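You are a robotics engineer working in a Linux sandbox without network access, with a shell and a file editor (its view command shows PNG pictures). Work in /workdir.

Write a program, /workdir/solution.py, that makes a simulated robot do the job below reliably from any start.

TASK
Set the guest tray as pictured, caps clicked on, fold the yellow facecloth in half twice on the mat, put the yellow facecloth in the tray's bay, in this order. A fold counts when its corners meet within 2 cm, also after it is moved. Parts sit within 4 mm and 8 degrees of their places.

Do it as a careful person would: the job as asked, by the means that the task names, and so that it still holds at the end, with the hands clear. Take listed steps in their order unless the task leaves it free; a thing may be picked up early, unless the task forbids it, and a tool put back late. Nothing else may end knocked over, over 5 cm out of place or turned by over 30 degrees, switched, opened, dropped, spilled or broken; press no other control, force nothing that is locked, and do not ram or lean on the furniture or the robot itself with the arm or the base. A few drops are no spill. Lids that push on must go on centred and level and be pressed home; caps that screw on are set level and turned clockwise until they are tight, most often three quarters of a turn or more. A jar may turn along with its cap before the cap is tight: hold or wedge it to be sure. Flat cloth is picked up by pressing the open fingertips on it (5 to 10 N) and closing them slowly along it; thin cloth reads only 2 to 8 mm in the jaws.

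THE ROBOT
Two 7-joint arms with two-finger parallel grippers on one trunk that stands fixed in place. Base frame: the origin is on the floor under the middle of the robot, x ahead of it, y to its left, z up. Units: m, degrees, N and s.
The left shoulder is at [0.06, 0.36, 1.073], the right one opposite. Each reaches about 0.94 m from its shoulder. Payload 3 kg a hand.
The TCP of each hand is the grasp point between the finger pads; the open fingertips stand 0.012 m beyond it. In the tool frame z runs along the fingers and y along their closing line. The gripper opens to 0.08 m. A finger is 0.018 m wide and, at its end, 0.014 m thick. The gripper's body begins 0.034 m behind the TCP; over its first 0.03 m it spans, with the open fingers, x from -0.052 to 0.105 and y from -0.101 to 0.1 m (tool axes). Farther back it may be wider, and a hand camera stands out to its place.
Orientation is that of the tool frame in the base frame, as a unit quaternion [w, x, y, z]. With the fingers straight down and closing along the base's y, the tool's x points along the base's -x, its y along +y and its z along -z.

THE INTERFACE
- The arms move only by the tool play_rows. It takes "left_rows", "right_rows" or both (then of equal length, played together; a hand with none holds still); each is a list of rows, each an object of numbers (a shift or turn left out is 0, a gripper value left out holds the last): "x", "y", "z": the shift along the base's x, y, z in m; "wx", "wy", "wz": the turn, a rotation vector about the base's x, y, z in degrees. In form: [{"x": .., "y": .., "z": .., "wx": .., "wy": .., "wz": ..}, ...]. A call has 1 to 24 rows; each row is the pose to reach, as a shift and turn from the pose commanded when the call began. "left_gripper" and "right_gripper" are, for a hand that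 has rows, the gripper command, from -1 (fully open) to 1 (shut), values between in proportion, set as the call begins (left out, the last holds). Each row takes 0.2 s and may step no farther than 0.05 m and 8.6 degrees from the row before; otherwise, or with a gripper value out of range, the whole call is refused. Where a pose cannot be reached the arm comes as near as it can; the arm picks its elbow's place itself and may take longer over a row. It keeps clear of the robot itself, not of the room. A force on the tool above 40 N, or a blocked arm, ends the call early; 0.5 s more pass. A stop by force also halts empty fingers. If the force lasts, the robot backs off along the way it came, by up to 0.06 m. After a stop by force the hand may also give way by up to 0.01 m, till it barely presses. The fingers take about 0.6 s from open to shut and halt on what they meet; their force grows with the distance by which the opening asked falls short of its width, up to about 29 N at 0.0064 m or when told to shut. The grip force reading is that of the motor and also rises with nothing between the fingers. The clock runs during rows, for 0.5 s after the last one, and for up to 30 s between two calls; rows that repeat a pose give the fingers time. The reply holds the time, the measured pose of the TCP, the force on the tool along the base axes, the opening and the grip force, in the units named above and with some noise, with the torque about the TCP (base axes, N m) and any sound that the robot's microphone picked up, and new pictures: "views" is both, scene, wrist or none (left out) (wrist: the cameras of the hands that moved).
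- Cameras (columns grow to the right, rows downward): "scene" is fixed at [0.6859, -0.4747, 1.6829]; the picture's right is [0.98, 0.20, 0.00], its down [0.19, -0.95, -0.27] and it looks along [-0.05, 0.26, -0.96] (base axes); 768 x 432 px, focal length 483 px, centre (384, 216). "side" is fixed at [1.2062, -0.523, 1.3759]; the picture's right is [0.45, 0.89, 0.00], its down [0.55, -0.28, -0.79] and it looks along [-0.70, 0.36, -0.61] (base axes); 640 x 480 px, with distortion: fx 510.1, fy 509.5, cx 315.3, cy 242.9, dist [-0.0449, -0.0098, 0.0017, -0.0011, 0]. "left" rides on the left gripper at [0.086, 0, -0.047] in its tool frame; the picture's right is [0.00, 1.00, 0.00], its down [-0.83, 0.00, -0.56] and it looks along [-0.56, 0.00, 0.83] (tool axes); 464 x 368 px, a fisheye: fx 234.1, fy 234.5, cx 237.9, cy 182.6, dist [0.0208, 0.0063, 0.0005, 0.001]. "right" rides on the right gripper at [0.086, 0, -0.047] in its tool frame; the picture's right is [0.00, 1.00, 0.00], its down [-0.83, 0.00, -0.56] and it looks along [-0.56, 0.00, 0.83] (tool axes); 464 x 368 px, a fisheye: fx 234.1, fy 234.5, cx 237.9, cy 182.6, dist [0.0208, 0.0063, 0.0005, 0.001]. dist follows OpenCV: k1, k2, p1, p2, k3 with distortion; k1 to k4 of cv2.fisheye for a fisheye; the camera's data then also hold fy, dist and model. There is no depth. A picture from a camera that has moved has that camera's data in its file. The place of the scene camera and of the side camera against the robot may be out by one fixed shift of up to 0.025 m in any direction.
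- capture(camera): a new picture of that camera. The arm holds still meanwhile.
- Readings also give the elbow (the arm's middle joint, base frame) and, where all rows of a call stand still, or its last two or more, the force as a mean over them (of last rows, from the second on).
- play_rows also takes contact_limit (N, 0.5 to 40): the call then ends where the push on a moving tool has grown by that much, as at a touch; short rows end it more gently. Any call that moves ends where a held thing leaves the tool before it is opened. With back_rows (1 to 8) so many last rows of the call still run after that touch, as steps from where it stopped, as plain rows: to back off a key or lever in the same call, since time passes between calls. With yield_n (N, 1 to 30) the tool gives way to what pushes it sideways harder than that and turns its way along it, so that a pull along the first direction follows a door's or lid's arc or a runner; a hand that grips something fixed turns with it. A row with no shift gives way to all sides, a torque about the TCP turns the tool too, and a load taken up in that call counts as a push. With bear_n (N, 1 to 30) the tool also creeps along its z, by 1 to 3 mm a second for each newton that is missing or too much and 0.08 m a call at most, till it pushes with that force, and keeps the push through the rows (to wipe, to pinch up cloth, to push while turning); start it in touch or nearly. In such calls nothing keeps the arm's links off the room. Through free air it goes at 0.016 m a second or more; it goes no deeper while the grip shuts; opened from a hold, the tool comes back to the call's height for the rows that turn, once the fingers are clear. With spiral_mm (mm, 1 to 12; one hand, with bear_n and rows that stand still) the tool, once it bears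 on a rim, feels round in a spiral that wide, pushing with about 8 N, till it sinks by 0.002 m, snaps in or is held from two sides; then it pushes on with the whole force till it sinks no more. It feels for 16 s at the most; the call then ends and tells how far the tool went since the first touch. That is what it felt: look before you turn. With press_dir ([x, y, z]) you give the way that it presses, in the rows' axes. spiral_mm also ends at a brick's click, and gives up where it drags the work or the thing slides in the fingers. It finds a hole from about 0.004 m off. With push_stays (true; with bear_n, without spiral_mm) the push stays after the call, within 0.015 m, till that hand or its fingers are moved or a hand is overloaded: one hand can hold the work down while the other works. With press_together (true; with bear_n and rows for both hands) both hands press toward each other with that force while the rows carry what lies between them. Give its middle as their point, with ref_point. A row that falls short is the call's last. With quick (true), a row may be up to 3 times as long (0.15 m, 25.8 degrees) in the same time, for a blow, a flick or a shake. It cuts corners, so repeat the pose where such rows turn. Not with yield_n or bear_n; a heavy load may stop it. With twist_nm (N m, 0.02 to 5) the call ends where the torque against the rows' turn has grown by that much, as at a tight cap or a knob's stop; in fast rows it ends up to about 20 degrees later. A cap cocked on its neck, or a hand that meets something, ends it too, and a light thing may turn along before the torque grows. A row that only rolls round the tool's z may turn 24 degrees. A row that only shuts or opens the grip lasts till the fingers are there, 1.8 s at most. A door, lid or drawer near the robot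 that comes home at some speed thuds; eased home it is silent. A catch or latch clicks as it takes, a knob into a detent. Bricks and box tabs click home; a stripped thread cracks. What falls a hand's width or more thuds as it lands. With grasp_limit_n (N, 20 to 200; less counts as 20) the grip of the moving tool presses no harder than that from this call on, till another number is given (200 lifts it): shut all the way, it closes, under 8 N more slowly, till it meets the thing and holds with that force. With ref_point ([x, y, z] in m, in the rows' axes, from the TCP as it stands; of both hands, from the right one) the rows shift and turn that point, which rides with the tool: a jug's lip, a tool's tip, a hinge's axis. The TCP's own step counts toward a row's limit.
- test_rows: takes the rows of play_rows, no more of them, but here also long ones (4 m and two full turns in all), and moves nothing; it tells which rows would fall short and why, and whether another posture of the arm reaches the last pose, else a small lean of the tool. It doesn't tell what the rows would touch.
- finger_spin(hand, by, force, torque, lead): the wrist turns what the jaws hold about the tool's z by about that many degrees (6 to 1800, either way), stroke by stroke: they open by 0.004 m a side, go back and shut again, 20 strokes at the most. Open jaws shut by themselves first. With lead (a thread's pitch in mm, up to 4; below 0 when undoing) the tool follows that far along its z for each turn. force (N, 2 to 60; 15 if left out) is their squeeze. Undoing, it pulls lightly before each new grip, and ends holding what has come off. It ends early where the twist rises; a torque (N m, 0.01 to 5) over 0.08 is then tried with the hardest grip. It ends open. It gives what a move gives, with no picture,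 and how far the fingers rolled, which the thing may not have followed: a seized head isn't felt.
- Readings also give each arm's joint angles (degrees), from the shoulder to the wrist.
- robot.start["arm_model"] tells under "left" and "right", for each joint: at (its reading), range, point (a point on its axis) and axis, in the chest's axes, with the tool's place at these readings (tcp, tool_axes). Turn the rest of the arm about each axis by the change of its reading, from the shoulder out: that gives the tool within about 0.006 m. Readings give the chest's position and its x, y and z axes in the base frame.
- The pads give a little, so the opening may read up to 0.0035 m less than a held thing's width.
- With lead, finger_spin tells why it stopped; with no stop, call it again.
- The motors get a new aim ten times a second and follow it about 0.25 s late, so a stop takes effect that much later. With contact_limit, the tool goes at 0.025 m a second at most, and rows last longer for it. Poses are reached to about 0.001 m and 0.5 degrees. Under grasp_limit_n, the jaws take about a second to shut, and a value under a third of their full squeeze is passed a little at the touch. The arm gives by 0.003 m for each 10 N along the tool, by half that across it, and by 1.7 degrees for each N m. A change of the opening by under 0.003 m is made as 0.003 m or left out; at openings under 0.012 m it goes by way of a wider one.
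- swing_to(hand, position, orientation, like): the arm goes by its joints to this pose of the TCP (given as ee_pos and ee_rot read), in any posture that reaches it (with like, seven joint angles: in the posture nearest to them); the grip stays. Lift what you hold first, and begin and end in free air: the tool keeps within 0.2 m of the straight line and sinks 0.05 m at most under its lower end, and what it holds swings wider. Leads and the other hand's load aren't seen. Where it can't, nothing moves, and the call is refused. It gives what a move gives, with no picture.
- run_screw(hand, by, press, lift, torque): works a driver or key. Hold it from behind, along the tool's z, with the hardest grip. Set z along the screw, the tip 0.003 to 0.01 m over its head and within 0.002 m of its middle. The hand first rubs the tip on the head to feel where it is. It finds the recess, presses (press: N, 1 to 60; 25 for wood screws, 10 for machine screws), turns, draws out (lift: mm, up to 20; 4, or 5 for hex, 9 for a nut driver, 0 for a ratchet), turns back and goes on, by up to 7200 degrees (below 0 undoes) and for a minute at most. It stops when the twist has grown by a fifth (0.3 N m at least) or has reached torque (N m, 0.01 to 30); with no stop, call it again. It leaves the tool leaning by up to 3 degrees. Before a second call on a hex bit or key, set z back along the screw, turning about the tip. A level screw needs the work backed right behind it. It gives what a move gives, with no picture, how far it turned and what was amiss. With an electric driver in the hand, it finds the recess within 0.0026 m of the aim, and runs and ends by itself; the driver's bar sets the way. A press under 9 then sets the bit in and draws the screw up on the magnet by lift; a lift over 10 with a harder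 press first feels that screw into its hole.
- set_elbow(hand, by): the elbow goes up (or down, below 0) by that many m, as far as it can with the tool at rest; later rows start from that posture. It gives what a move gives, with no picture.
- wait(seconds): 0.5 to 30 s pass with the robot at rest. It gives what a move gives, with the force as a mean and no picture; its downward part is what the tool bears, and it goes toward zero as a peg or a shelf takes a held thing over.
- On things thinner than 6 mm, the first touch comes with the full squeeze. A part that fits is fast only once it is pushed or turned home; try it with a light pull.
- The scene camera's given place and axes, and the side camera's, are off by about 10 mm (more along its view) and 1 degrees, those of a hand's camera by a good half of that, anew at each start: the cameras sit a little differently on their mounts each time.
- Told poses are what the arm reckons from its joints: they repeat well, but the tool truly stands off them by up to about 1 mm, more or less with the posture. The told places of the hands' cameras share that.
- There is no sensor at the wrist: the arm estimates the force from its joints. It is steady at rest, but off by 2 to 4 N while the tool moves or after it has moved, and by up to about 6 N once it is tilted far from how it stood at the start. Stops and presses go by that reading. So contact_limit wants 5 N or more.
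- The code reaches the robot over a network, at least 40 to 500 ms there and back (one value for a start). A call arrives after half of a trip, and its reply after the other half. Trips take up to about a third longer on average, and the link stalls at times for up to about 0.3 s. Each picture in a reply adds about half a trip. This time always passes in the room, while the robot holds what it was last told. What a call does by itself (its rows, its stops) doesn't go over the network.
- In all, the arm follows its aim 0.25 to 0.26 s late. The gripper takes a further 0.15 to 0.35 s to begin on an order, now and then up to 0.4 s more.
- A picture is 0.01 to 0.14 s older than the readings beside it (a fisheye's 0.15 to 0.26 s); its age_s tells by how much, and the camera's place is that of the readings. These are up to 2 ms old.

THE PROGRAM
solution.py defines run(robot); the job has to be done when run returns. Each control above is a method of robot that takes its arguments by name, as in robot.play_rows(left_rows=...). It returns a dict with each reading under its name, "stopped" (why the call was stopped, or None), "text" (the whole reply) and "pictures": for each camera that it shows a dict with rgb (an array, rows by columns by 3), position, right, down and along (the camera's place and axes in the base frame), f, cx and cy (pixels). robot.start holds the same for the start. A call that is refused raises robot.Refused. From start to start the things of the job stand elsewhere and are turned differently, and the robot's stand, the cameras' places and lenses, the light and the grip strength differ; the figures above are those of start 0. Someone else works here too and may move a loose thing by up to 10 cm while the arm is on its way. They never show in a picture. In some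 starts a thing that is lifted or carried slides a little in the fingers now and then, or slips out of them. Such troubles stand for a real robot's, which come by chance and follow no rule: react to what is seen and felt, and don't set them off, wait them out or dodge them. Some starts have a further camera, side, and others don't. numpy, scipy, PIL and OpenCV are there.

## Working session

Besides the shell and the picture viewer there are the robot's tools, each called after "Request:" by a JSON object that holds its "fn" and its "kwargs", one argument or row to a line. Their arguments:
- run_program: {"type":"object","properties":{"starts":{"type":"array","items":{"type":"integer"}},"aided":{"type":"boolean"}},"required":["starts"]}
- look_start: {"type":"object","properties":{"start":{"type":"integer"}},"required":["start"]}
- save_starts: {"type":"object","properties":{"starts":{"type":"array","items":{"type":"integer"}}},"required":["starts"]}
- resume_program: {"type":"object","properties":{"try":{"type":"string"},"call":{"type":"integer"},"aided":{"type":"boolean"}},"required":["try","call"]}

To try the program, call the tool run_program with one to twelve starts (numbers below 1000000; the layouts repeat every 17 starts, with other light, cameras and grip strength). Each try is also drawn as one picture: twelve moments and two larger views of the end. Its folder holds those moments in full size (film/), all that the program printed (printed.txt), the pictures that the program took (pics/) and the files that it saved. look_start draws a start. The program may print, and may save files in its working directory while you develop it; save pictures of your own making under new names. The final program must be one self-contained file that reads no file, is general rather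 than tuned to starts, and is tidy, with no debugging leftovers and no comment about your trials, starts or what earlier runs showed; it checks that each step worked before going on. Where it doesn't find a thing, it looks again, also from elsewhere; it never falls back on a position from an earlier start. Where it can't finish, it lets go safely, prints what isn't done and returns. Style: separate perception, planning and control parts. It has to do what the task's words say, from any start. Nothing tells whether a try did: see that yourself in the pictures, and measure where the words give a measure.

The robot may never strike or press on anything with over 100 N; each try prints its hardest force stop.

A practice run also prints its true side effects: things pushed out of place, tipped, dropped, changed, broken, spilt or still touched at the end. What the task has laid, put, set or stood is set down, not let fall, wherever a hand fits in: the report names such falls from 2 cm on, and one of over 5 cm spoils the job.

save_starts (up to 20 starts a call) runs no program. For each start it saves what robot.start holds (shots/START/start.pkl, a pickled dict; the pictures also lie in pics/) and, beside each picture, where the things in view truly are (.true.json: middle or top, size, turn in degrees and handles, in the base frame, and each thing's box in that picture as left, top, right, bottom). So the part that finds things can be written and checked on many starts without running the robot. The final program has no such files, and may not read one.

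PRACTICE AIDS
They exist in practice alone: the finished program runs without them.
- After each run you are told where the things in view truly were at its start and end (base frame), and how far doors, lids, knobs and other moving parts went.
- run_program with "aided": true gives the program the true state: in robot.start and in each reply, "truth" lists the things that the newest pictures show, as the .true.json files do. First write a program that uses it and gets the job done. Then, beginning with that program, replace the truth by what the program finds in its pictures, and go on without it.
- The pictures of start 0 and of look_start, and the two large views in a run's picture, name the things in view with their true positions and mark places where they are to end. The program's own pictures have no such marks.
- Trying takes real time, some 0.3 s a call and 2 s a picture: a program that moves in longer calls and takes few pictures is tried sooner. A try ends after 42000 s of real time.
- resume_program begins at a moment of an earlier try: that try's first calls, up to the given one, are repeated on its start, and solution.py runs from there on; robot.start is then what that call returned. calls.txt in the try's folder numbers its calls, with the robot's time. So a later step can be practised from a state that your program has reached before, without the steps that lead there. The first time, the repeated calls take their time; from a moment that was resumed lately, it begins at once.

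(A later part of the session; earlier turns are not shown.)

```bash
cd /workdir && cat src/a_base.py && cat build.py && cat exp/study.py
```

```text
"""Set the guest tray, fold the facecloth twice on the mat and lay it in the tray's bay.

Everything is reckoned in the bench frame: its origin is on the table top under the middle
of the mat, x runs toward the tray, y toward the instruction board and z up. A hand's pose
is the vector (x, y, z, yaw, pitch, roll) in metres and degrees. At yaw 0 the jaws close
along y and the hand camera looks toward +x; pitch leans the fingers toward the yaw.
"""
from collections import Counter
from contextlib import suppress
from dataclasses import dataclass
from functools import cached_property
from itertools import product

import cv2
import numpy as np
from scipy import ndimage, optimize
from scipy.spatial.transform import Rotation


# ======================================================================================
# Geometry
# ======================================================================================

FINGERS_DOWN = np.diag([-1.0, 1.0, -1.0])


class Trouble(Exception):
    """A step could not be done."""


def wrap(angle, near=0.0, period=360.0):
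    """The equivalent of an angle that lies nearest to another."""
    return (angle - near + period / 2) % period - period / 2 + near


def heading(vector):
    return float(np.degrees(np.arctan2(vector[1], vector[0])))


def direction(degrees):
    return np.array([np.cos(np.radians(degrees)), np.sin(np.radians(degrees))]).T


def length(vector):
    return float(np.linalg.norm(vector))


def distance_to_segment(points, start, end):
    shares = np.clip((points - start) @ (end - start) / length(end - start) ** 2, 0, 1)
    return np.linalg.norm(start + np.multiply.outer(shares, end - start) - points, axis=-1)


def with_height(xy, z):
    return np.insert(np.asarray(xy, float), 2, z, axis=-1)


def pose(xy, z, yaw, pitch=0.0, roll=0.0):
    return np.array([xy[0], xy[1], z, yaw, pitch, roll], float)


def raised(hand_pose, by):
    return hand_pose + [0, 0, by, 0, 0, 0]


def at_height(hand_pose, z):
    return raised(hand_pose, z - hand_pose[2])


def steps_between(start, goal, step=0.04, turn=7.5):
    """How many rows a straight move takes."""
    change = goal - start
    return max(1, int(np.ceil(max(length(change[:3]) / step, np.abs(change[3:]).sum() / turn))))


def line(start, goal, count):
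    return [start + (goal - start) * (k + 1) / count for k in range(count)]


@dataclass
class Frame:
    """A rigid transform; calling it maps points from the frame into its parent."""
    origin: np.ndarray
    axes: np.ndarray

    @staticmethod
    def level(x, y, z, yaw):
        return Frame(np.array([x, y, z], float), Rotation.from_euler("z", yaw, degrees=True).as_matrix())

    @staticmethod
    def of_hand(hand_pose):
        yaw, pitch, roll = hand_pose[3:]
        turn = Rotation.from_euler("ZYX", [yaw, -pitch, roll], degrees=True).as_matrix()
        return Frame(np.array(hand_pose[:3], float), turn @ FINGERS_DOWN)

    @staticmethod
    def of_step(step):
        """From a shift and a rotation vector in radians."""
        return Frame(np.array(step[:3], float), Rotation.from_rotvec(step[3:6]).as_matrix())

    def __call__(self, points):
        return np.asarray(points, float) @ self.axes.T + self.origin

    def __matmul__(self, other):
        return Frame(self(other.origin), self.axes @ other.axes)

    def inverse(self):
        return Frame(-self.origin @ self.axes, self.axes.T)

    def local(self, points):
        return (np.asarray(points, float) - self.origin) @ self.axes

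    @property
    def xy(self):
        return self.origin[:2]

    @property
    def yaw(self):
        return heading(self.axes[:, 0])

    @property
    def tilt(self):
        return float(np.degrees(np.arccos(np.clip(self.axes[2, 2], -1, 1))))

    def hand_pose(self, near_yaw):
        yaw, pitch, roll = Rotation.from_matrix(self.axes @ FINGERS_DOWN).as_euler("ZYX", degrees=True)
        return np.array([*self.origin, wrap(yaw, near_yaw), -pitch, roll])


def rectangle(half_x, half_y, z, centre=(0.0, 0.0)):
    return np.array([[centre[0] + a * half_x, centre[1] + b * half_y, z]
                     for a, b in ((1, 1), (-1, 1), (-1, -1), (1, -1))])


def circle(radius, z, centre=(0.0, 0.0), count=36):
    angles = np.linspace(0, 2 * np.pi, count, endpoint=False)
    return np.column_stack([centre[0] + radius * np.cos(angles), centre[1] + radius * np.sin(angles), np.full(count, z)])


def rounded(half_x, half_y, radius, z):
    """A rectangle with round corners."""
    quarter = np.linspace(0, 90, 5)
    return np.array([corner + [*radius * direction(90 * k + angle), 0]
                     for k, corner in enumerate(rectangle(half_x - radius, half_y - radius, z)) for angle in quarter])


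def resample(loop, spacing, measure=None):
    """Evenly spaced points along a closed line; the spacing is taken on its image, if one is given."""
    measure = loop if measure is None else measure
    run = np.r_[0, np.cumsum(np.linalg.norm(np.roll(measure, -1, 0) - measure, axis=1))]
    marks = np.linspace(0, run[-1], int(np.clip(run[-1] / spacing, 12, 400)), endpoint=False)
    return np.column_stack([np.interp(marks, run, column) for column in np.vstack([loop, loop[:1]]).T])
import sys,glob,re
# build.py [exp file | dev]  -> solution.py ; no argument: the final file without hooks. lib.py is always written
src=''.join(open(f).read() for f in sorted(glob.glob('/workdir/src/*.py')))
open('/workdir/lib.py','w').write(src)
if len(sys.argv)>1: src+="\n\nimport sys; sys.path.insert(0,'/workdir')\nfrom dev import *\nG['Trouble']=Trouble\n"+(open(sys.argv[1]).read() if sys.argv[1]!='dev' else '')
else:
    src=''.join(l for l in src.splitlines(True) if not re.match(r'\s*(NOTE|CHECK|MISS|CLOTH|HOOK|STAGE)\(|\s*self\.debug',l))
    assert not re.search(r'\b(NOTE|CHECK|MISS|CLOTH|HOOK|STAGE)\(',src)
compile(src,'solution.py','exec')
open('/workdir/solution.py','w').write(src)
import json,dataclasses,traceback
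def corners(): return G['rig'].bench.local(G['R'].truth['yellow facecloth']['own_corners'])
def rec(k,**kw): log('> P',json.dumps(dict(k=k,n=G['R'].n,C=np.round(corners()*1000,1).tolist(),**kw)))
def do_fold(self,sight,fold,k):
    plan=self.planner.folding(sight,fold)
    if plan is None or not self.can(*plan): NOTE('no fold plan',plan is None); return None
    poses,arc=plan; rec(k+'a',pose=poses['right'].round(4).tolist(),end=arc[-1]['right'].round(4).tolist())
    ok=self.pinch(poses,fold.nip); rec(k+'p',w=[self.rig.width(s) for s in poses],z=self.worker.pose[2])
    ok=ok and self.holds(poses) and not self.follow(arc,step=.02,hold=1); rec(k+'c',w=[self.rig.width(s) for s in poses])
    self.release(poses,fold.way if ok else None)
    return see(self,fold,fold.way,sight.edges(fold.way)[1].mean(0),MAT_TOP,k)
def see(self,fold,way,edge,ground,k):
    surface=ground+fold.layers*CLOTH_THICKNESS; z=(ground+2*surface)/3
    NOTE('back',k[1]); behind=self.look(edge-.12*direction(way),.27,way+180,z); nb=G['R'].n
    NOTE('folded',k[1]); sight=self.look(edge+.02*direction(way),.27,way+180,z); nf=G['R'].n
    ok=bool(sight.is_folded(fold,way)); fl=[]
    if ok: fl=[[f.top,f.whole] for f in [sight.flap(way,way+t,behind) for t in fold.sides]+[sight.flap(way-90,way,sight)]*(fold.layers==4)]
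    no=None
    if ok and fold.layers==4:
        c=sight.edges(way)[1][1]; NOTE('oblique',k[1])
        self.worker.go(pose(c-.005*direction(way)+.022*direction(way+90),surface+.045,way+180),FULL_OPENING); self.worker.look(); no=G['R'].n
    rec(k,ok=ok,fl=np.round(np.array(fl)*1000).tolist(),pics=[nb,nf,no],way=way,ground=ground)
    return sight if ok else None
def one_round(self,rng):
    global TOW_LAG
    op=rng.choice([.044,.054]); P=dict(skew=rng.uniform(.006,.016),tilt=int(rng.choice([9,13])),op=op,share=rng.uniform(.45,.75),lag=rng.choice([.03,.06,.09,.12]))
    TOW_LAG=P['lag']; NOTE('round'); sight=self.spread(); rec('par',**P)
    F1=dataclasses.replace(FIRST_FOLD,skew=P['skew'])
    F2=dataclasses.replace(SECOND_FOLD,hands=(('right',P['share']),),nip=Nip(2,op,op/2-.010,12,P['tilt']*.044/op,op/2),lead=.04+(op-.044))
    sight=do_fold(self,sight,F1,'F1')
    sight=sight and do_fold(self,sight,F2,'F2')
    if not sight: return
    plan=self.planner.stowing(sight)
    if plan is None or not self.can(*plan): NOTE('no stow plan',plan is None); return
    poses,st=plan
    ok=self.pinch(poses,FOUR_LAYERS); rec('F3p',w=[self.rig.width('right')])
    ok=ok and self.holds(poses) and not self.follow(st[:6],step=.015); rec('F3b',w=[self.rig.width('right')])
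    ok=ok and not self.follow(st[6:],step=.015); rec('F3c',w=[self.rig.width('right')])
    self.release(poses); tray=self.scene.tray; way=tray.yaw+180; edge=tray([-.06,.01,0])[:2]
    if see(self,F2,way,edge,TRAY_FLOOR,'F3'):
        C=corners(); C=C[np.argsort(C[:,2])][:,:2]; shift=C[:2].mean(0)-C[2:].mean(0)
        if .006<length(shift)<.04:
            self.slide(C[3]+[.036,-.036]-shift/2,shift,TRAY_FLOOR+.024); rec('S',shift=(shift*1000).round(1).tolist())
            see(self,F2,way,edge,TRAY_FLOOR,'F4')
def study(self):
    rng=np.random.default_rng(int(abs(self.rig.bench.origin[0])*1e7)); t0=time.time()
    for _ in range(7):
        if time.time()-t0>75*60: break
        try: one_round(self,rng)
        except Trouble: raise
        except Exception: log('> M CRASH',traceback.format_exc()[-900:]); return
Folder.fold_and_stow=study
```

```bash
cd /workdir && sed -n 1,150p src/e_plan.py; cat an4.py; cat dev.py
```

```text
# ======================================================================================
# Planning: reach, clearance and grasps
# ======================================================================================

FINGERTIP, HOVER = 0.012, 0.08
CAMERA_IN_HAND, CAMERA_ALONG = np.array([0.086, 0.0, -0.047]), np.array([-0.563, 0.0, 0.826])
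WRIST_BEHIND, WRIST_ASIDE, WRIST_RADIUS = 0.207, 0.088, 0.07
CRAMPED_STRETCH, LEAST_STRETCH, EASY_STRETCH, FULL_STRETCH = 0.25, 0.38, 0.71, 0.7185
WRIST_TURN, WORKING_TURN = (-100.0, 198.0), 45.0
HANDED = {"left": -1, "right": 1}
LANE_EDGE = -0.018
BOARD = np.array([[x, BOARD_FOOT + s * np.sin(np.radians(BOARD_LEAN)), s * np.cos(np.radians(BOARD_LEAN))]
                  for x in np.linspace(*BOARD_SPAN, 24) for s in np.linspace(0, BOARD_LENGTH, 33)])


def viewpoint(xy, height, yaw, pitch):
    """The hand pose whose camera looks at a spot on the table from that height."""
    axes = Frame.of_hand(pose((0, 0), 0, yaw, pitch)).axes
    along = axes @ CAMERA_ALONG
    position = np.array([*xy, 0]) + along * height / along[2] - axes @ CAMERA_IN_HAND
    return pose(position, position[2], yaw, pitch)


def overhead(xy, height, yaw):
    """A hand pose whose camera is straight above a spot."""
    return viewpoint(xy + height / 4 * direction(yaw), height, yaw, -20)


@dataclass
class Arm:
    """Where an arm can take its hand."""
    shoulder: np.ndarray
    side: str = "right"

    def outward(self, point):
        return heading(point[:2] - self.shoulder[:2])

    def wrist(self, hand_pose):
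        hand = Frame.of_hand(hand_pose)
        toward = hand.local(self.shoulder)[:2]
        return hand([*toward * WRIST_ASIDE / length(toward), -WRIST_BEHIND])

    def bulk(self, hand_pose):
        """Points round the hand's body and its wrist."""
        body = [resample(rectangle(0.08, 0.101, z, (0.028, 0)), 0.03) for z in (-0.034, -0.07, -0.11)]
        return np.vstack([Frame.of_hand(hand_pose)(np.vstack(body)), self.wrist(hand_pose) + circle(WRIST_RADIUS, 0, count=12)])

    def stretch(self, hand_pose):
        return length(self.wrist(hand_pose) - self.shoulder)

    def wound(self, hand_pose):
        """The same pose with its yaw in the wrist's range, or None if the wrist cannot turn there."""
        low, high = sorted(HANDED[self.side] * np.array(WRIST_TURN))
        turn = wrap(hand_pose[3] - self.outward(hand_pose), (low + high) / 2)
        if not low <= turn <= high:
            return None
        return np.array([*hand_pose[:3], self.outward(hand_pose) + turn, *hand_pose[4:]])

    def looking_at(self, xy, height, turn, pitch):
        """A viewpoint with the hand turned by that much from outward, or less if that would cramp the arm."""
        for turn in np.linspace(turn, 0, 10):
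            hand_pose = viewpoint(xy, height, self.outward(np.array(xy)) + turn, pitch)
            if self.stretch(hand_pose) > LEAST_STRETCH:
                break
        return self.within_reach(hand_pose)

    def eased(self, hand_pose):
        """The pose, leaning toward the shoulder or away from it if the arm would be cramped or stretched."""
        way = direction(self.outward(hand_pose) - hand_pose[3])
        lean = np.array([0, 0, 0, 0, *way]) * (-1 if self.stretch(hand_pose) < LEAST_STRETCH else 1)
        for degrees in range(0, 40, 2):
            if CRAMPED_STRETCH < self.stretch(hand_pose + degrees * lean) < EASY_STRETCH - 0.02:
                break
        return hand_pose + degrees * lean

    def within_reach(self, hand_pose):
        """The pose, drawn in toward the shoulder if the arm is too short for it, or eased if the arm would be cramped."""
        if self.stretch(hand_pose) < CRAMPED_STRETCH:
            return self.eased(hand_pose)
        inward = pose(-0.005 * direction(self.outward(hand_pose)), 0, 0)
        while self.stretch(hand_pose) > FULL_STRETCH:
            hand_pose = hand_pose + inward
        return hand_pose


def hand_boxes(opening):
    """The hand as boxes (low corner, high corner) in the tool frame, with y folded over."""
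    gap = opening / 2
    return np.array([[[-0.009, gap, -0.004], [0.009, gap + 0.014, FINGERTIP]],
                     [[-0.01, gap, -0.012], [0.01, gap + 0.02, -0.004]],
                     [[-0.01, gap, -0.034], [0.01, gap + 0.027, -0.012]],
                     [[-0.052, 0.0, -0.11], [0.105, 0.101, -0.034]],
                     [[-0.06, 0.0, -0.26], [0.06, 0.06, -0.11]]])


def clearance(arm, hand_pose, opening, points):
    """The gap between the hand or wrist and the nearest of the points; negative where they overlap."""
    if not len(points):
        return np.inf
    local = Frame.of_hand(hand_pose).local(points)
    local[:, 1] = np.abs(local[:, 1])
    boxes = hand_boxes(opening)[:, :, None]
    hand = np.maximum(boxes[:, 0] - local, local - boxes[:, 1]).max(axis=2).min()
    return min(hand, np.linalg.norm(points - arm.wrist(hand_pose), axis=1).min() - WRIST_RADIUS)


def hand_corners(hand_pose, opening):
    """The corners of the hand's boxes, a row of them for each box."""
    corners = [list(product(box[:, 0], [*box[:, 1], *-box[:, 1]], box[:, 2])) for box in hand_boxes(opening)]
    return Frame.of_hand(hand_pose)(corners)


def fixtures(scene):
    return np.vstack([BOARD, scene.tray(np.vstack(TRAY_RIMS)), scene.clutter])


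def obstacles(scene, without=()):
    parts = [frame(part.shape.skin) for part, frame in scene.frames().items() if part not in without]
    return np.vstack([fixtures(scene), *parts])


@dataclass(frozen=True, eq=False)
class Grasp:
    """A way to hold a part: the hand's pose in the part's frame, and the jaws' opening and final width.

    A fitting grasp leaves the part free to go into its place in the tray. A grasp for a part that
    has fallen over names the pitch of the hand at which to put it down again.
    """
    pose: np.ndarray
    opening: float
    width: float
    fitting: bool
    cost: float = 0.0
    skew: float = 0.0
    end_pitch: float = None

    def on(self, frame, shut=False):
        return (frame @ Frame.of_hand(self.pose + [0, 0, 0, 0 if shut else self.skew, 0, 0])).hand_pose(0)

    def held(self):
        """The part's frame in the tool frame."""
        return Frame.of_hand(self.pose).inverse()


GRIP_HEIGHT = {BOTTLE: 0.055, CAP: 0.0165, POT: 0.036, LID: 0.017, DISH: 0.0245, REST: 0.0185, SOAP: 0.0185}

# For a fallen part: where on its axis to hold it (to stand it up, only at the first spot), how far the hand
# may lean as it puts it down, and from what tilt the part comes to stand by itself.
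from off import *
from st import *
import os
def sights(n):
    f=f'/tmp/sights{n}.pkl'
    if not os.path.exists(f) or 'new' in sys.argv:
        out=[]
        for R in rounds(n):
            for key in ('F1','F2','F3','F4'):
                if key in R and R[key]['ok']:
                    d=R[key]; g=d['ground']; z=g+(2 if key=='F1' else 4)*.004; S=[]
                    for p in d['pics'][:2]:
                        s=ClothSight(view_of(cap(R['run'],p)),z); s.stripes=None; s.mask=np.packbits(s.mask); s.view=None; S.append(s)
                    out.append((R,key,*S))
        pickle.dump(out,open(f,'wb'))
    for R,key,b,s in pickle.load(open(f,'rb')):
        for x in (b,s): x.mask=np.unpackbits(x.mask)[:np.prod(CLOTH_CHART.xy.shape[:2])].reshape(CLOTH_CHART.xy.shape[:2])>0
        s.view=view_of(cap(R['run'],R[key]['pics'][1])); yield R,key,b,s
def show(s,C,way,cs):
    v=s.view; fr=Frame.level(*C[3,:2],0,way+90); z=C[3,2]; im=ortho(v,(-.03,.145),(-.035,.045),z,.00034,frame=fr)
    def px(c): p=v.frame.origin+(c-v.frame.origin)*(z-v.frame.origin[2])/(c[2]-v.frame.origin[2]); q=fr.local(p); return (np.array([(q[0]+.03),(.045-q[1])])/.00034).astype(int)
    for p in s.outline: cv2.circle(im,px(np.r_[p,s.z]),0,(0,0,255),1)
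    for k,c in enumerate(C): cv2.circle(im,px(c),2,(255,0,0),1); cv2.putText(im,str(k+1),px(c)+[-12,3],0,.35,(0,0,255),1)
    for c in cs:
        cv2.drawMarker(im,px(np.r_[c.top,s.z+.006]),(0,255,0),0,9)
        for e in c.ends: cv2.drawMarker(im,px(np.r_[e,s.z]),(0,255,255),1,6)
    return im
if __name__=='__main__':
    lib.LAYER_STEP=float(sys.argv[1]); rows=[];ims=[];lab=[]
    for R,key,b,s in sights(41):
        d=R[key]; C=d['C']/1000; cs=[s.corner(d['way'],d['way']+t,b,s.view) for t in(-90,90)]
        rows.append(dict(outline=s.outline,run=R['run'],key=key,C=C,cs=cs,mx=mx(R,key),R=R))
        if key!='F1':
            e=(cs[0].top-C[3,:2])@cs[0].axes.T*1000
            if np.abs(e).max()>6 and mx(R,key)<40: ims.append(show(s,C,d['way'],cs)); lab.append(R['run'][9:]+key+' %d '%mx(R,key)+I(e))
    pickle.dump(rows,open('/tmp/corners.pkl','wb')); print(len(ims)); tile(ims[:15],3,labels=lab)
    for keys,k,j in ((('F1',),2,0),(('F1',),1,1),(('F2',),3,0),(('F3','F4'),3,0)):
        E=np.array([(r['cs'][j].top-r['C'][k,:2])@r['cs'][j].axes.T*1000 for r in rows if r['key'] in keys]); m=np.median(E,0); print(keys,len(E),m,1.48*np.median(abs(E-m),0),(abs(E-m)>5).sum(0))
"development hooks: logging wrapper round the robot"
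import pickle,numpy as np,time,os
def log(*a):
    with open('log.txt','a') as f: print(*a,file=f)
class Rec:
    def __init__(s,robot):
        s._r=robot; s.start=robot.start; s.Refused=robot.Refused; s.n=0; s.truth={}; s.caps=[]; s.tag=''; s.last=robot.start; s._note(robot.start)
    def _note(s,r):
        t=r.get('truth')
        if t:
            caps=[x for x in t if x['name']=='bottle cap']
            if caps: s.caps=caps
            for x in t: s.truth[x['name']]=x
    def __getattr__(s,name):
        f=getattr(s._r,name)
        def call(**k):
            try: r=f(**k)
            except s.Refused as e: log(' REFUSED',name,e); raise
            s.n+=1; s._note(r)
            opt={a:b for a,b in k.items() if not a.endswith('_rows')}
            if name=='test_rows': log(' #%d test'%s.n,r['text'][:150].replace('\n',' '))
            elif name=='capture':
                log(' #%d capture'%s.n,k['camera'],s.tag)
                os.makedirs('d',exist_ok=True)
                pickle.dump(dict(picture=r['pictures'][k['camera']],camera=k['camera'],truth=r.get('truth'),tag=s.tag,bench=G.get('rig') and (G['rig'].bench.origin,G['rig'].bench.axes),mounts=G.get('rig') and {a:(m.origin,m.axes) for a,m in G['rig'].mounts.items()},greys=G.get('rig') and dict(G['rig'].greys),reading={a:b for a,b in s.last.items() if a not in('pictures','text','truth')}),open('d/%03d.pkl'%s.n,'wb'))
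            else:
                s.last=r
                sides=[h for h in('left','right') if h+'_rows' in k or k.get('hand')==h] or ['right']
                extra=[l for l in r['text'].split('\n') if not l.startswith(('left_','right_','clock','chest','right joints','left joints'))]
                log(' #%d %s t=%.1f'%(s.n,name if name!='play_rows' else 'n=%d'%len(k[sides[0]+'_rows']),r['clock']),{a:(round(b,3) if isinstance(b,float) else b) for a,b in opt.items()} or '',*['%s %s F%s w%.1f g%.0f'%(h[0],r[h+'_ee_pos'],r[h+'_force'],1000*r[h+'_gripper_width'],r[h+'_finger_force']) for h in sides],'STOP '+str(r['stopped']) if r['stopped'] else '',' | '.join(extra)[:300])
                if G.get('trace') and 'yellow facecloth' in s.truth:
                    C=G['rig'].bench.local(s.truth['yellow facecloth']['own_corners'])[G['trace']]*1000; log('    = corners',C[0].round().astype(int).tolist(),(C[1:]-C[0]).round().astype(int).tolist())
            return r
        return call

G={}
def HOOK(rig): rig.robot=G['R']=Rec(rig.robot); G['rig']=rig
def STAGE(name):
    log('> STAGE',name)
    if G.get('stop')==name: raise G['Trouble']('dev stop')
def fmt(a):
    if isinstance(a,np.ndarray): return np.array2string(a,precision=4,suppress_small=True,max_line_width=300)
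    if isinstance(a,(float,np.floating)): return '%.4f'%a
    return str(a)
def NOTE(*a):
    log('>',*map(fmt,a))
    if 'R' in G: G['R'].tag=' '.join(map(fmt,a[:2]))
TN={'teal bottle':'shampoo bottle','pink bottle':'lotion bottle','cream bottle':'shower gel bottle','orange bottle':'bath oil bottle','soap':'guest soap'}
def CHECK(what,part,frame):
    R=G['R']; b=G['rig'].bench
    if not R.truth: log('>',what,part.name if part else '',fmt(frame.origin)); return
    if part is None:
        t=R.truth["tray's bay"]; e=frame([0,0,.008])-b.local(t['top'])
    elif what=='place':
        log('> CHECK place',part.name,'at',np.round(frame.origin*1000,1)); return
    else:
        c=frame([0,0,part.shape.height/2])
        t=min(R.caps,key=lambda x:np.linalg.norm(b.local(x['centre'])-c)) if part.name.endswith('cap') else R.truth[TN.get(part.name,part.name)]
        e=c-b.local(t['centre'])
    log('> CHECK',what,part.name if part else '','err mm',np.round(e*1000,1),'yaw %.1f'%((frame.yaw+b.yaw-t['yaw']+90)%180-90),'tilt est %.1f true'%np.degrees(np.arccos(min(1,frame.axes[2,2]))),t.get('tilt'))

def MISS(side,d,r): log('    miss',side[0],np.round(d*1000,1),np.round(r,1))
def CLOTH(what,sight=None):
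    R=G['R']; b=G['rig'].bench; t=R.truth.get('yellow facecloth')
    s='> CLOTH '+what+(' area %.2f'%(sight.area/.0625) if sight else '')
    if t: s+=' true %s open %s'%(np.round(b.local(t['own_corners'])*1000).astype(int).tolist(),t['lies_open'])
    log(s)
```

```bash
cd /workdir && cat st.py; python st.py 41 | head -70; cat an6.py
```

```text
"st.py RUN: table of the cloth study"
import sys,glob,json,numpy as np
def rounds(n):
    out=[]
    for r in sorted(glob.glob(f'/workdir/runs/{n:03d}_start*')):
        for l in open(r+'/log.txt'):
            if l.startswith('> P '):
                d=json.loads(l[4:]); d['C']=np.array(d['C'])
                if d['k']=='par':
                    C=d['C']; c=C.mean(0); q=lambda sx,sy:int(np.argmax((C-c)[:,:2]@[sx,sy]))
                    out.append(dict(run=r.split('/')[-1],order=[q(-1,-1),q(1,-1),q(1,1),q(-1,1)]))
                d['C']=d['C'][out[-1]['order']]; out[-1][d['k']]=d
    return out
def uv(R,k,way=None):
    D=R[k]['C'][1:,:2]-R[k]['C'][0,:2]; w=np.radians(way if way is not None else -90 if k[:2] in('F1','F2') or k=='F3p' else 180)
    return D@[np.cos(w),np.sin(w)],D@[-np.sin(w),np.cos(w)]
def mx(R,k): C=R[k]['C'][:,:2]; return np.linalg.norm(C[:,None]-C,axis=2).max()
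def f1(R,k='F1'): C=R[k]['C']; return np.r_[C[0,:2]-C[1,:2],C[3,:2]-C[2,:2]]
I=lambda a:','.join('%d'%round(x) for x in a)
if __name__=='__main__':
    for R in rounds(int(sys.argv[1])):
        p=R['par']; s=R['run'][9:]+' '+' '.join('%s%g'%(k[:2],round(v*(1000 if abs(v)<.2 else 100 if v<1 else 1))) for k,v in p.items() if k not in'knC')
        if 'F1' in R: s+=' |1 '+I(f1(R))+'X'*(not R['F1']['ok'])
        if 'F2p' in R: s+=' w%.0f'%(1000*R['F2p']['w'][0])
        for k in('F2','F3','F4'):
            if k=='F3' and 'F3p' in R: s+=' w%.0f'%(1000*R['F3p']['w'][0])
            if k in R: s+=' |%s '%k[1]+('%s/%s'%(I(uv(R,k)[0]),I(uv(R,k)[1])))*(k!='F4')+'=%d'%mx(R,k)+'X'*(not R[k]['ok'])
        print(s)
34 sk11 ti9 op54 sh69 la60 |1 -5,16,16,15 w9 |2 16,15,8/5,-8,-5=17 w16 |3 5,15,5/3,-23,-16=27
34 sk11 ti9 op44 sh67 la60 |1 -5,15,27,17 w11 |2 15,-3,3/2,-27,-12=34 w18 |3 21,12,14/14,-24,-8=39 |4 =40
34 sk8 ti13 op54 sh62 la120 |1 0,9,22,14 w11 |2 12,36,36/1,-12,7=37 w19 |3 2,28,30/-5,-20,-4=34 |4 =32
34 sk11 ti13 op44 sh56 la30 |1 1,17,28,17 w11 |2 17,0,6/-1,-36,-18=38X
34 sk9 ti9 op54 sh53 la30 |1 -5,12,26,13 w11 |2 13,10,8/2,-15,6=21
34 sk7 ti13 op44 sh47 la30 |1 -2,7,15,9 w10 |2 6,11,-2/2,-12,-1=16 w18 |3 -43,-32,-45/4,-13,-10=46 |4 =60
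34 sk13 ti9 op54 sh59 la30 |1 -5,10,9,12 w8 |2 10,14,7/1,-19,-8=23 w14 |3 -16,-10,-14/9,-12,2=21 |4 =21
39 sk6 ti13 op54 sh75 la60 |1 -7,10,21,14 w7 |2 10,15,9/3,-13,11=24 w15 |3 13,19,15/5,-15,-1=24 |4 =20
39 sk7 ti9 op54 sh66 la120 |1 -3,6,13,10 w7 |2 4,1,-10/3,-22,-12=25 w16 |3 -17,-17,-32/2,-20,-21=38 |4 =21
39 sk6 ti9 op54 sh60 la30 |1 -5,4,11,8 w12 |2 4,4,-8/3,-8,2=15 w20 |3 2,6,-8/5,-7,-3=14 |4 =15
39 sk15 ti13 op54 sh72 la60 |1 2,6,-8,26 w8 |2 6,-32,-80/-4,8,-3=86X
39 sk9 ti9 op54 sh70 la30 |1 -5,2,51,21 w9 |2 4,20,12/2,-15,25=40 w18 |3 26,41,26/6,-24,10=47X
40 sk9 ti9 op54 sh60 la60 |1 -2,6,-13,6 w8 |2 2,8,-11/-1,9,-10=26 w18 |3 -1,2,-23/-3,6,-16=33 |4 =32
40 sk11 ti13 op54 sh58 la60 |1 -11,13,23,24 w8 |2 15,14,16/13,-7,10=20 w15 |3 32,28,25/20,-3,4=38 |4 =37
40 sk7 ti9 op44 sh64 la90 |1 -7,8,18,16 w9 |2 10,33,30/4,-3,11=32 w14 |3 13,33,23/10,6,19=33 |4 =22
40 sk15 ti13 op54 sh71 la90 |1 -32,13,6,27 w9 |2 15,17,12/25,21,26=28 w17 |3 14,19,18/30,29,30=35X
40 sk15 ti13 op44 sh49 la90 |1 -19,18,44,37 w8 |2 20,7,23/13,-32,6=47X
40 sk12 ti9 op54 sh69 la30 |1 -8,5,8,15 w9 |2 5,9,-2/8,2,4=11 w18 |3 3,7,-17/6,1,-4=24 |4 =20
40 sk9 ti13 op44 sh66 la60 |1 -11,16,17,20 w3 |2 15,4,-136/9,0,-28=155X
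42 sk13 ti13 op54 sh52 la90 |1 -7,15,22,19 w13 |2 15,-2,1/5,-13,3=24 w16 |3 3,-11,-24/5,-11,-3=28 |4 =27
42 sk8 ti13 op44 sh62 la30 |1 -10,6,13,14 w3 |2 6,-23,-162/6,-7,-31=171X
42 sk12 ti13 op44 sh47 la90 |1 -18,12,-3,17 w11 |2 11,13,4/15,16,7=20 w20 |3 1,7,-9/17,19,2=23
42 sk13 ti9 op44 sh47 la90 |1 -4,17,19,19 w7 |2 9,7,-8/4,-9,4=19 w21 |3 1,6,-8/4,-6,-2=14 |4 =13
42 sk6 ti13 op44 sh62 la30 |1 -5,14,20,19 w4 |2 14,-7,-14/6,-18,12=31 w19 |3 4,-16,-16/3,-17,-1=28 |4 =23
42 sk13 ti13 op44 sh55 la90 |1 -11,15,20,21 w4 |2 16,5,-3/8,-10,12=23 w17 |3 8,0,-12/10,-10,4=21 |4 =25
43 sk9 ti9 op44 sh52 la120 |1 -10,11,13,16 w5 |2 9,9,-7/11,6,16=18 w18 |3 -4,-7,-22/8,3,12=24 |4 =16
43 sk7 ti9 op54 sh68 la30 |1 -15,18,28,20 w8 |2 17,-1,1/13,-13,8=31 w18 |3 19,1,4/12,-15,4=32 |4 =25
43 sk10 ti13 op44 sh62 la30 |1 -6,14,20,23 w7 |2 16,-16,-19/4,-21,4=40 w14 |3 -2,-29,-37/1,-22,-8=38 |4 =37X
43 sk8 ti13 op54 sh64 la90 |1 -13,13,11,16 w8 |2 8,11,1/11,-1,6=13 w20 |3 3,8,-11/11,2,1=18
43 sk14 ti9 op54 sh55 la30 |1 -10,17,20,26 w9 |2 18,7,7/9,-13,6=24 w14 |3 6,-4,-5/4,-14,-5=20X
43 sk11 ti13 op44 sh47 la120 |1 -13,16,18,22 w7 |2 14,1,-10/10,-1,10=24 w19 |3 6,-6,-14/14,3,6=21 |4 =24
44 sk12 ti13 op44 sh65 la60 |1 -4,18,28,23 w6 |2 18,13,17/6,-21,3=27 w17 |3 35,28,33/18,-7,8=38 |4 =33
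44 sk8 ti9 op44 sh52 la60 |1 -7,10,6,14 w8 |2 12,15,5/3,-8,-5=16 w17 |3 8,14,4/3,-10,-9=17
44 sk13 ti13 op54 sh51 la90 |1 -8,18,8,25 w10 |2 14,16,4/6,0,1=15 w18 |3 3,6,-11/3,-3,-6=16 |4 =15
44 sk14 ti13 op54 sh52 la60 |1 7,16,31,25 w8 |2 16,11,5/-7,6,1=17 w17 |3 22,21,11/-4,-18,-1=27 |4 =27
44 sk12 ti13 op44 sh70 la30 |1 -7,17,12,16 w9 |2 6,30,14/3,-11,-6=32 w15 |3 3,25,8/2,-12,-11=27 |4 =20
44 sk7 ti9 op44 sh67 la60 |1 -3,13,16,16 w8 |2 13,13,-1/3,-9,5=19 w16 |3 8,10,-5/5,-6,-6=17 |4 =15
45 sk9 ti13 op44 sh59 la120 |1 -4,10,10,13 w11 |2 11,12,-2/5,-1,11=18 w18 |3 1,6,-18/4,0,-4=23 |4 =21
45 sk8 ti13 op54 sh50 la30 |1 -2,9,25,16 w9 |2 11,15,6/2,-9,16=26 w16 |3 5,6,-1/2,-13,0=15 |4 =17
45 sk6 ti9 op54 sh51 la120 |1 -23,1,12,13 w13 |2 0,-12,-10/24,1,8=26 w15 |3 -3,-10,-8/25,1,6=25 |4 =31
45 sk13 ti13 op54 sh63 la120 |1 0,14,20,22 w9 |2 13,50,49/3,-15,-1=52 w15 |3 -17,21,23/8,-7,6=41 |4 =43
45 sk12 ti13 op44 sh53 la120 |1 -30,22,16,22 w6 |2 21,16,-4/30,18,20=36 w17 |3 14,5,-10/32,16,17=35 |4 =36X
45 sk16 ti13 op44 sh70 la60 |1 -7,18,23,20 w9 |2 20,-1,4/7,-17,0=32 w18 |3 18,2,4/11,-18,-1=32 |4 =27
45 sk9 ti13 op44 sh70 la30 |1 -2,6,13,11 w9 |2 6,13,-4/2,1,13=21 w17 |3 -1,1,-9/1,-4,1=10
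47 sk11 ti13 op54 sh70 la120 |1 -6,9,7,14 w12 |2 10,6,-4/6,-2,-1=14 w19 |3 -1,-1,-15/3,-7,-9=18 |4 =13
47 sk16 ti13 op54 sh68 la90 |1 -14,14,22,26 w8 |2 15,79,78/16,2,18=79 w18 |3 12,74,75/1,-29,-11=79X
47 sk10 ti9 op44 sh57 la30 |1 -16,8,10,17 w7 |2 7,0,4/16,48,20=48 w16 |3 -14,-16,-11/13,47,14=50 |4 =50
47 sk8 ti9 op54 sh64 la30 |1 -10,8,18,15 w9 |2 9,4,4/4,-12,6=17 w18 |3 7,3,1/3,-13,-9=16 |4 =14
47 sk13 ti9 op44 sh70 la90 |1 -11,16,40,31 w6 |2 16,-9,-2/13,-15,16=38 w14 |3 -5,-23,-18/19,-12,18=36 |4 =36
49 sk10 ti13 op44 sh65 la120 |1 -2,6,10,16 w8 |2 6,12,4/2,-13,-6=17 w14 |3 -7,-2,-14/4,-11,-10=17 |4 =14
49 sk16 ti9 op54 sh68 la90 |1 -7,14,9,19 w8 |2 11,38,30/4,-7,-4=38 w17 |3 -24,3,-8/5,-12,-14=31 |4 =27
49 sk9 ti13 op44 sh71 la30 |1 -7,5,-14,9 w8 |2 5,12,2/7,25,3=27 w15 |3 2,10,-8/6,19,-1=26
49 sk7 ti13 op44 sh56 la30 |1 2,2,18,18X
49 sk12 ti13 op54 sh54 la90 |1 -3,12,18,15 w9 |2 11,12,-2/5,-6,13=23 w17 |3 12,13,5/7,-7,1=14 |4 =14
49 sk15 ti9 op54 sh71 la120 |1 -7,14,23,21 w8 |2 13,8,8/7,-20,-4=27 w17 |3 0,3,-3/9,-22,-13=31 |4 =32
49 sk12 ti9 op54 sh47 la90 |1 -36,2,23,25 w8 |2 3,-21,1/38,55,10=58X
50 sk12 ti13 op44 sh54 la30 |1 -9,11,18,20 w5 |2 11,-1,-5/5,-15,-2=22 w16 |3 6,-9,-14/7,-15,-11=27
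50 sk11 ti9 op54 sh50 la60 |1 -256,-4,-252,-6X
50 sk8 ti13 op44 sh58 la60 |1 -7,11,17,17 w6 |2 9,13,-2/6,1,12=18 w17 |3 1,7,-11/3,0,3=18
50 sk8 ti9 op54 sh52 la120 |1 -11,9,26,22 w7 |2 9,16,6/12,5,21=21 w17 |3 3,7,-7/9,-3,3=15
50 sk15 ti9 op54 sh57 la30 |1 -12,15,16,24 w8 |2 16,18,11/13,12,15=21 w17 |3 18,15,7/11,5,13=21
50 sk8 ti13 op54 sh56 la90 |1 -6,8,15,12 w8 |2 8,33,17/3,-1,6=33 w15 |3 3,28,12/1,4,4=28 |4 =19
50 sk12 ti9 op54 sh67 la30 |1 -6,11,15,19 w8 |2 8,11,-4/5,-6,4=18 w17 |3 -4,-3,-18/0,-13,-13=22 |4 =14
from off import *
from st import *
rows=pickle.load(open('/tmp/corners.pkl','rb'))
def fit(nm,X,y):
    X=np.column_stack([X,np.ones(len(y))]); w=np.ones(len(y))
    for _ in range(10): c=np.linalg.lstsq(X*w[:,None],y*w,rcond=None)[0]; e=y-X@c; w=1/np.sqrt(np.maximum(abs(e)/4,1))
    print(nm,c.round(2),'mad %.1f sd %.1f of %.1f'%(1.48*np.median(abs(e)),e.std(),y.std()))
for j,(k,b) in enumerate(((2,3),(1,0))):
    S=[r for r in rows if r['key']=='F1']; y=np.array([(r['C'][b]-r['C'][k])[:2]@r['cs'][j].axes[0] for r in S])*1000; L=np.array([r['cs'][j].length for r in S])*1000; le=np.array([r['cs'][j].ledge[0] for r in S])*1000
    print('F1',j,np.median(y+2*L),1.48*np.median(abs(y+2*L-np.median(y+2*L))),'ledge err',np.percentile(le-y.clip(0),[10,50,90])); fit('  short',np.c_[L-125,le],y)
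for keys in(('F2',),('F3','F4')):
    S=[r for r in rows if r['key'] in keys and r['mx']<42]; c=[r['cs'][0] for r in S]
    D=np.array([(r['C'][:,:2]-r['C'][3,:2])@r['cs'][0].axes.T for r in S])*1000
    L=np.array([x.length for x in c])*1000-125; le=np.array([x.ledge for x in c])*1000; g=np.array([x.gap for x in c])*1000; m=np.array([r['mx'] for r in S])
    W=np.array([-((r['outline']-x.top)@x.axes[1])[(r['outline']-x.top)@x.axes[0]>-.04].min() for r,x in zip(S,c)])*1000-125
    print(keys,len(S),'ledge err',np.percentile(le-D.max(1),[10,50,90],axis=0).T.ravel())
    sh=(D[:,0]+D[:,1]-D[:,2])/2
    fit('shift u',np.c_[L,le[:,0]],sh[:,0]); fit('shift v',np.c_[W,le[:,1]],sh[:,1]); fit('u1',np.c_[L,le[:,0]],D[:,0,0]); fit('v1',np.c_[W,le[:,1]],D[:,0,1])
    if len(keys)>1:
        for i in np.argsort(g):
            if g[i]<23: print(S[i]['run'][9:],S[i]['key'],'l%d'%(S[i]['R']['par']['lag']*100),'gap %.0f true %.0f'%(g[i],m[i]),'*'*int(m[i]>20),'ledge',I(le[i]),'L %d W %d'%(L[i],W[i]),I(D[i,:3,0]),'/',I(D[i,:3,1]))
```

```bash
cd /workdir && grep -n "pinched" runs/041_start48/log.txt | sed -n 8,14p; awk '/pinched/{c++} c==8' runs/041_start48/log.txt | grep -v miss | cut -c1-260 | tail -9; cat lg.py | head -20
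```

```text
854:> pinched ('right', 0.0, 0.0224)
863:> pinched ('right', 0.0, 0.019)
891:> pinched ('right', 0.0, 0.023)
900:> pinched ('right', 0.0, 0.0201)
952:> pinched ('right', 0.0, 0.0231)
961:> pinched ('right', 0.0, 0.023)
989:> pinched ('right', 0.0, 0.0221)
> pinched ('right', 0.0, 0.0224)
 #375 n=4 t=765.7 {'right_gripper': -0.5} r [0.4596, -0.1367, 0.776] F[0.5, -0.3, 0.5] w60.0 g0  stops so far: 2, the hardest at 40 N
 #376 n=10 t=768.3 {'bear_n': 8} r [0.4598, -0.1365, 0.764] F[-0.4, -0.8, 2.8] w60.0 g0  stops so far: 2, the hardest at 40 N
 #377 n=8 t=771.1 {'right_gripper': 1.0, 'bear_n': 8, 'grasp_limit_n': 29} r [0.4596, -0.1359, 0.759] F[-2.6, 0.4, 7.4] w0.0 g25  stops so far: 2, the hardest at 40 N
 #378 n=1 t=771.9  r [0.4596, -0.136, 0.759] F[-2.4, 0.6, 7.3] w0.0 g25  stops so far: 2, the hardest at 40 N
"lg.py 40_0 from to [width]: compact log, positions in the bench frame (mm)"
import sys,re,glob,pickle,numpy as np
a,s=sys.argv[1].split('_'); r='runs/%03d_start%s'%(int(a),s); lo,hi=int(sys.argv[2]),int(sys.argv[3]); W=int(sys.argv[4]) if len(sys.argv)>4 else 200
o,A=pickle.load(open(sorted(glob.glob(r+'/d/*.pkl'))[-1],'rb'))['bench']; n=0
for l in open(r+'/log.txt'):
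    if m:=re.match(r' #(\d+)',l): n=int(m[1])
    if lo<=n<=hi and not l.startswith('    miss'):
        l=re.sub(r'\b([lr]) (\[[-\d., ]+\])',lambda m:m[1]+str(((np.array(eval(m[2]))-o)@A*1000).round().astype(int).tolist()).replace(' ',''),l)
        l=re.sub(r"swing_to t=(\S+) \{'hand': '(\w+)'.*?\}",r'swing \2 t=\1',l); l=re.sub(r'F\[(.*?)\]',lambda m:'F'+','.join(str(round(float(x))) for x in m[1].split(',')),l)
        l=l.replace('the commanded pose is now the measured one','').replace('_gripper','').replace("'",'').replace('stopped in ','').replace('the force on the tool','force')
        if 'STOP' in l: h,t=l.split('STOP',1); l=h+'STOP'+t[:len(t)//2+1][:130]
        print(l.rstrip()[:W])
```

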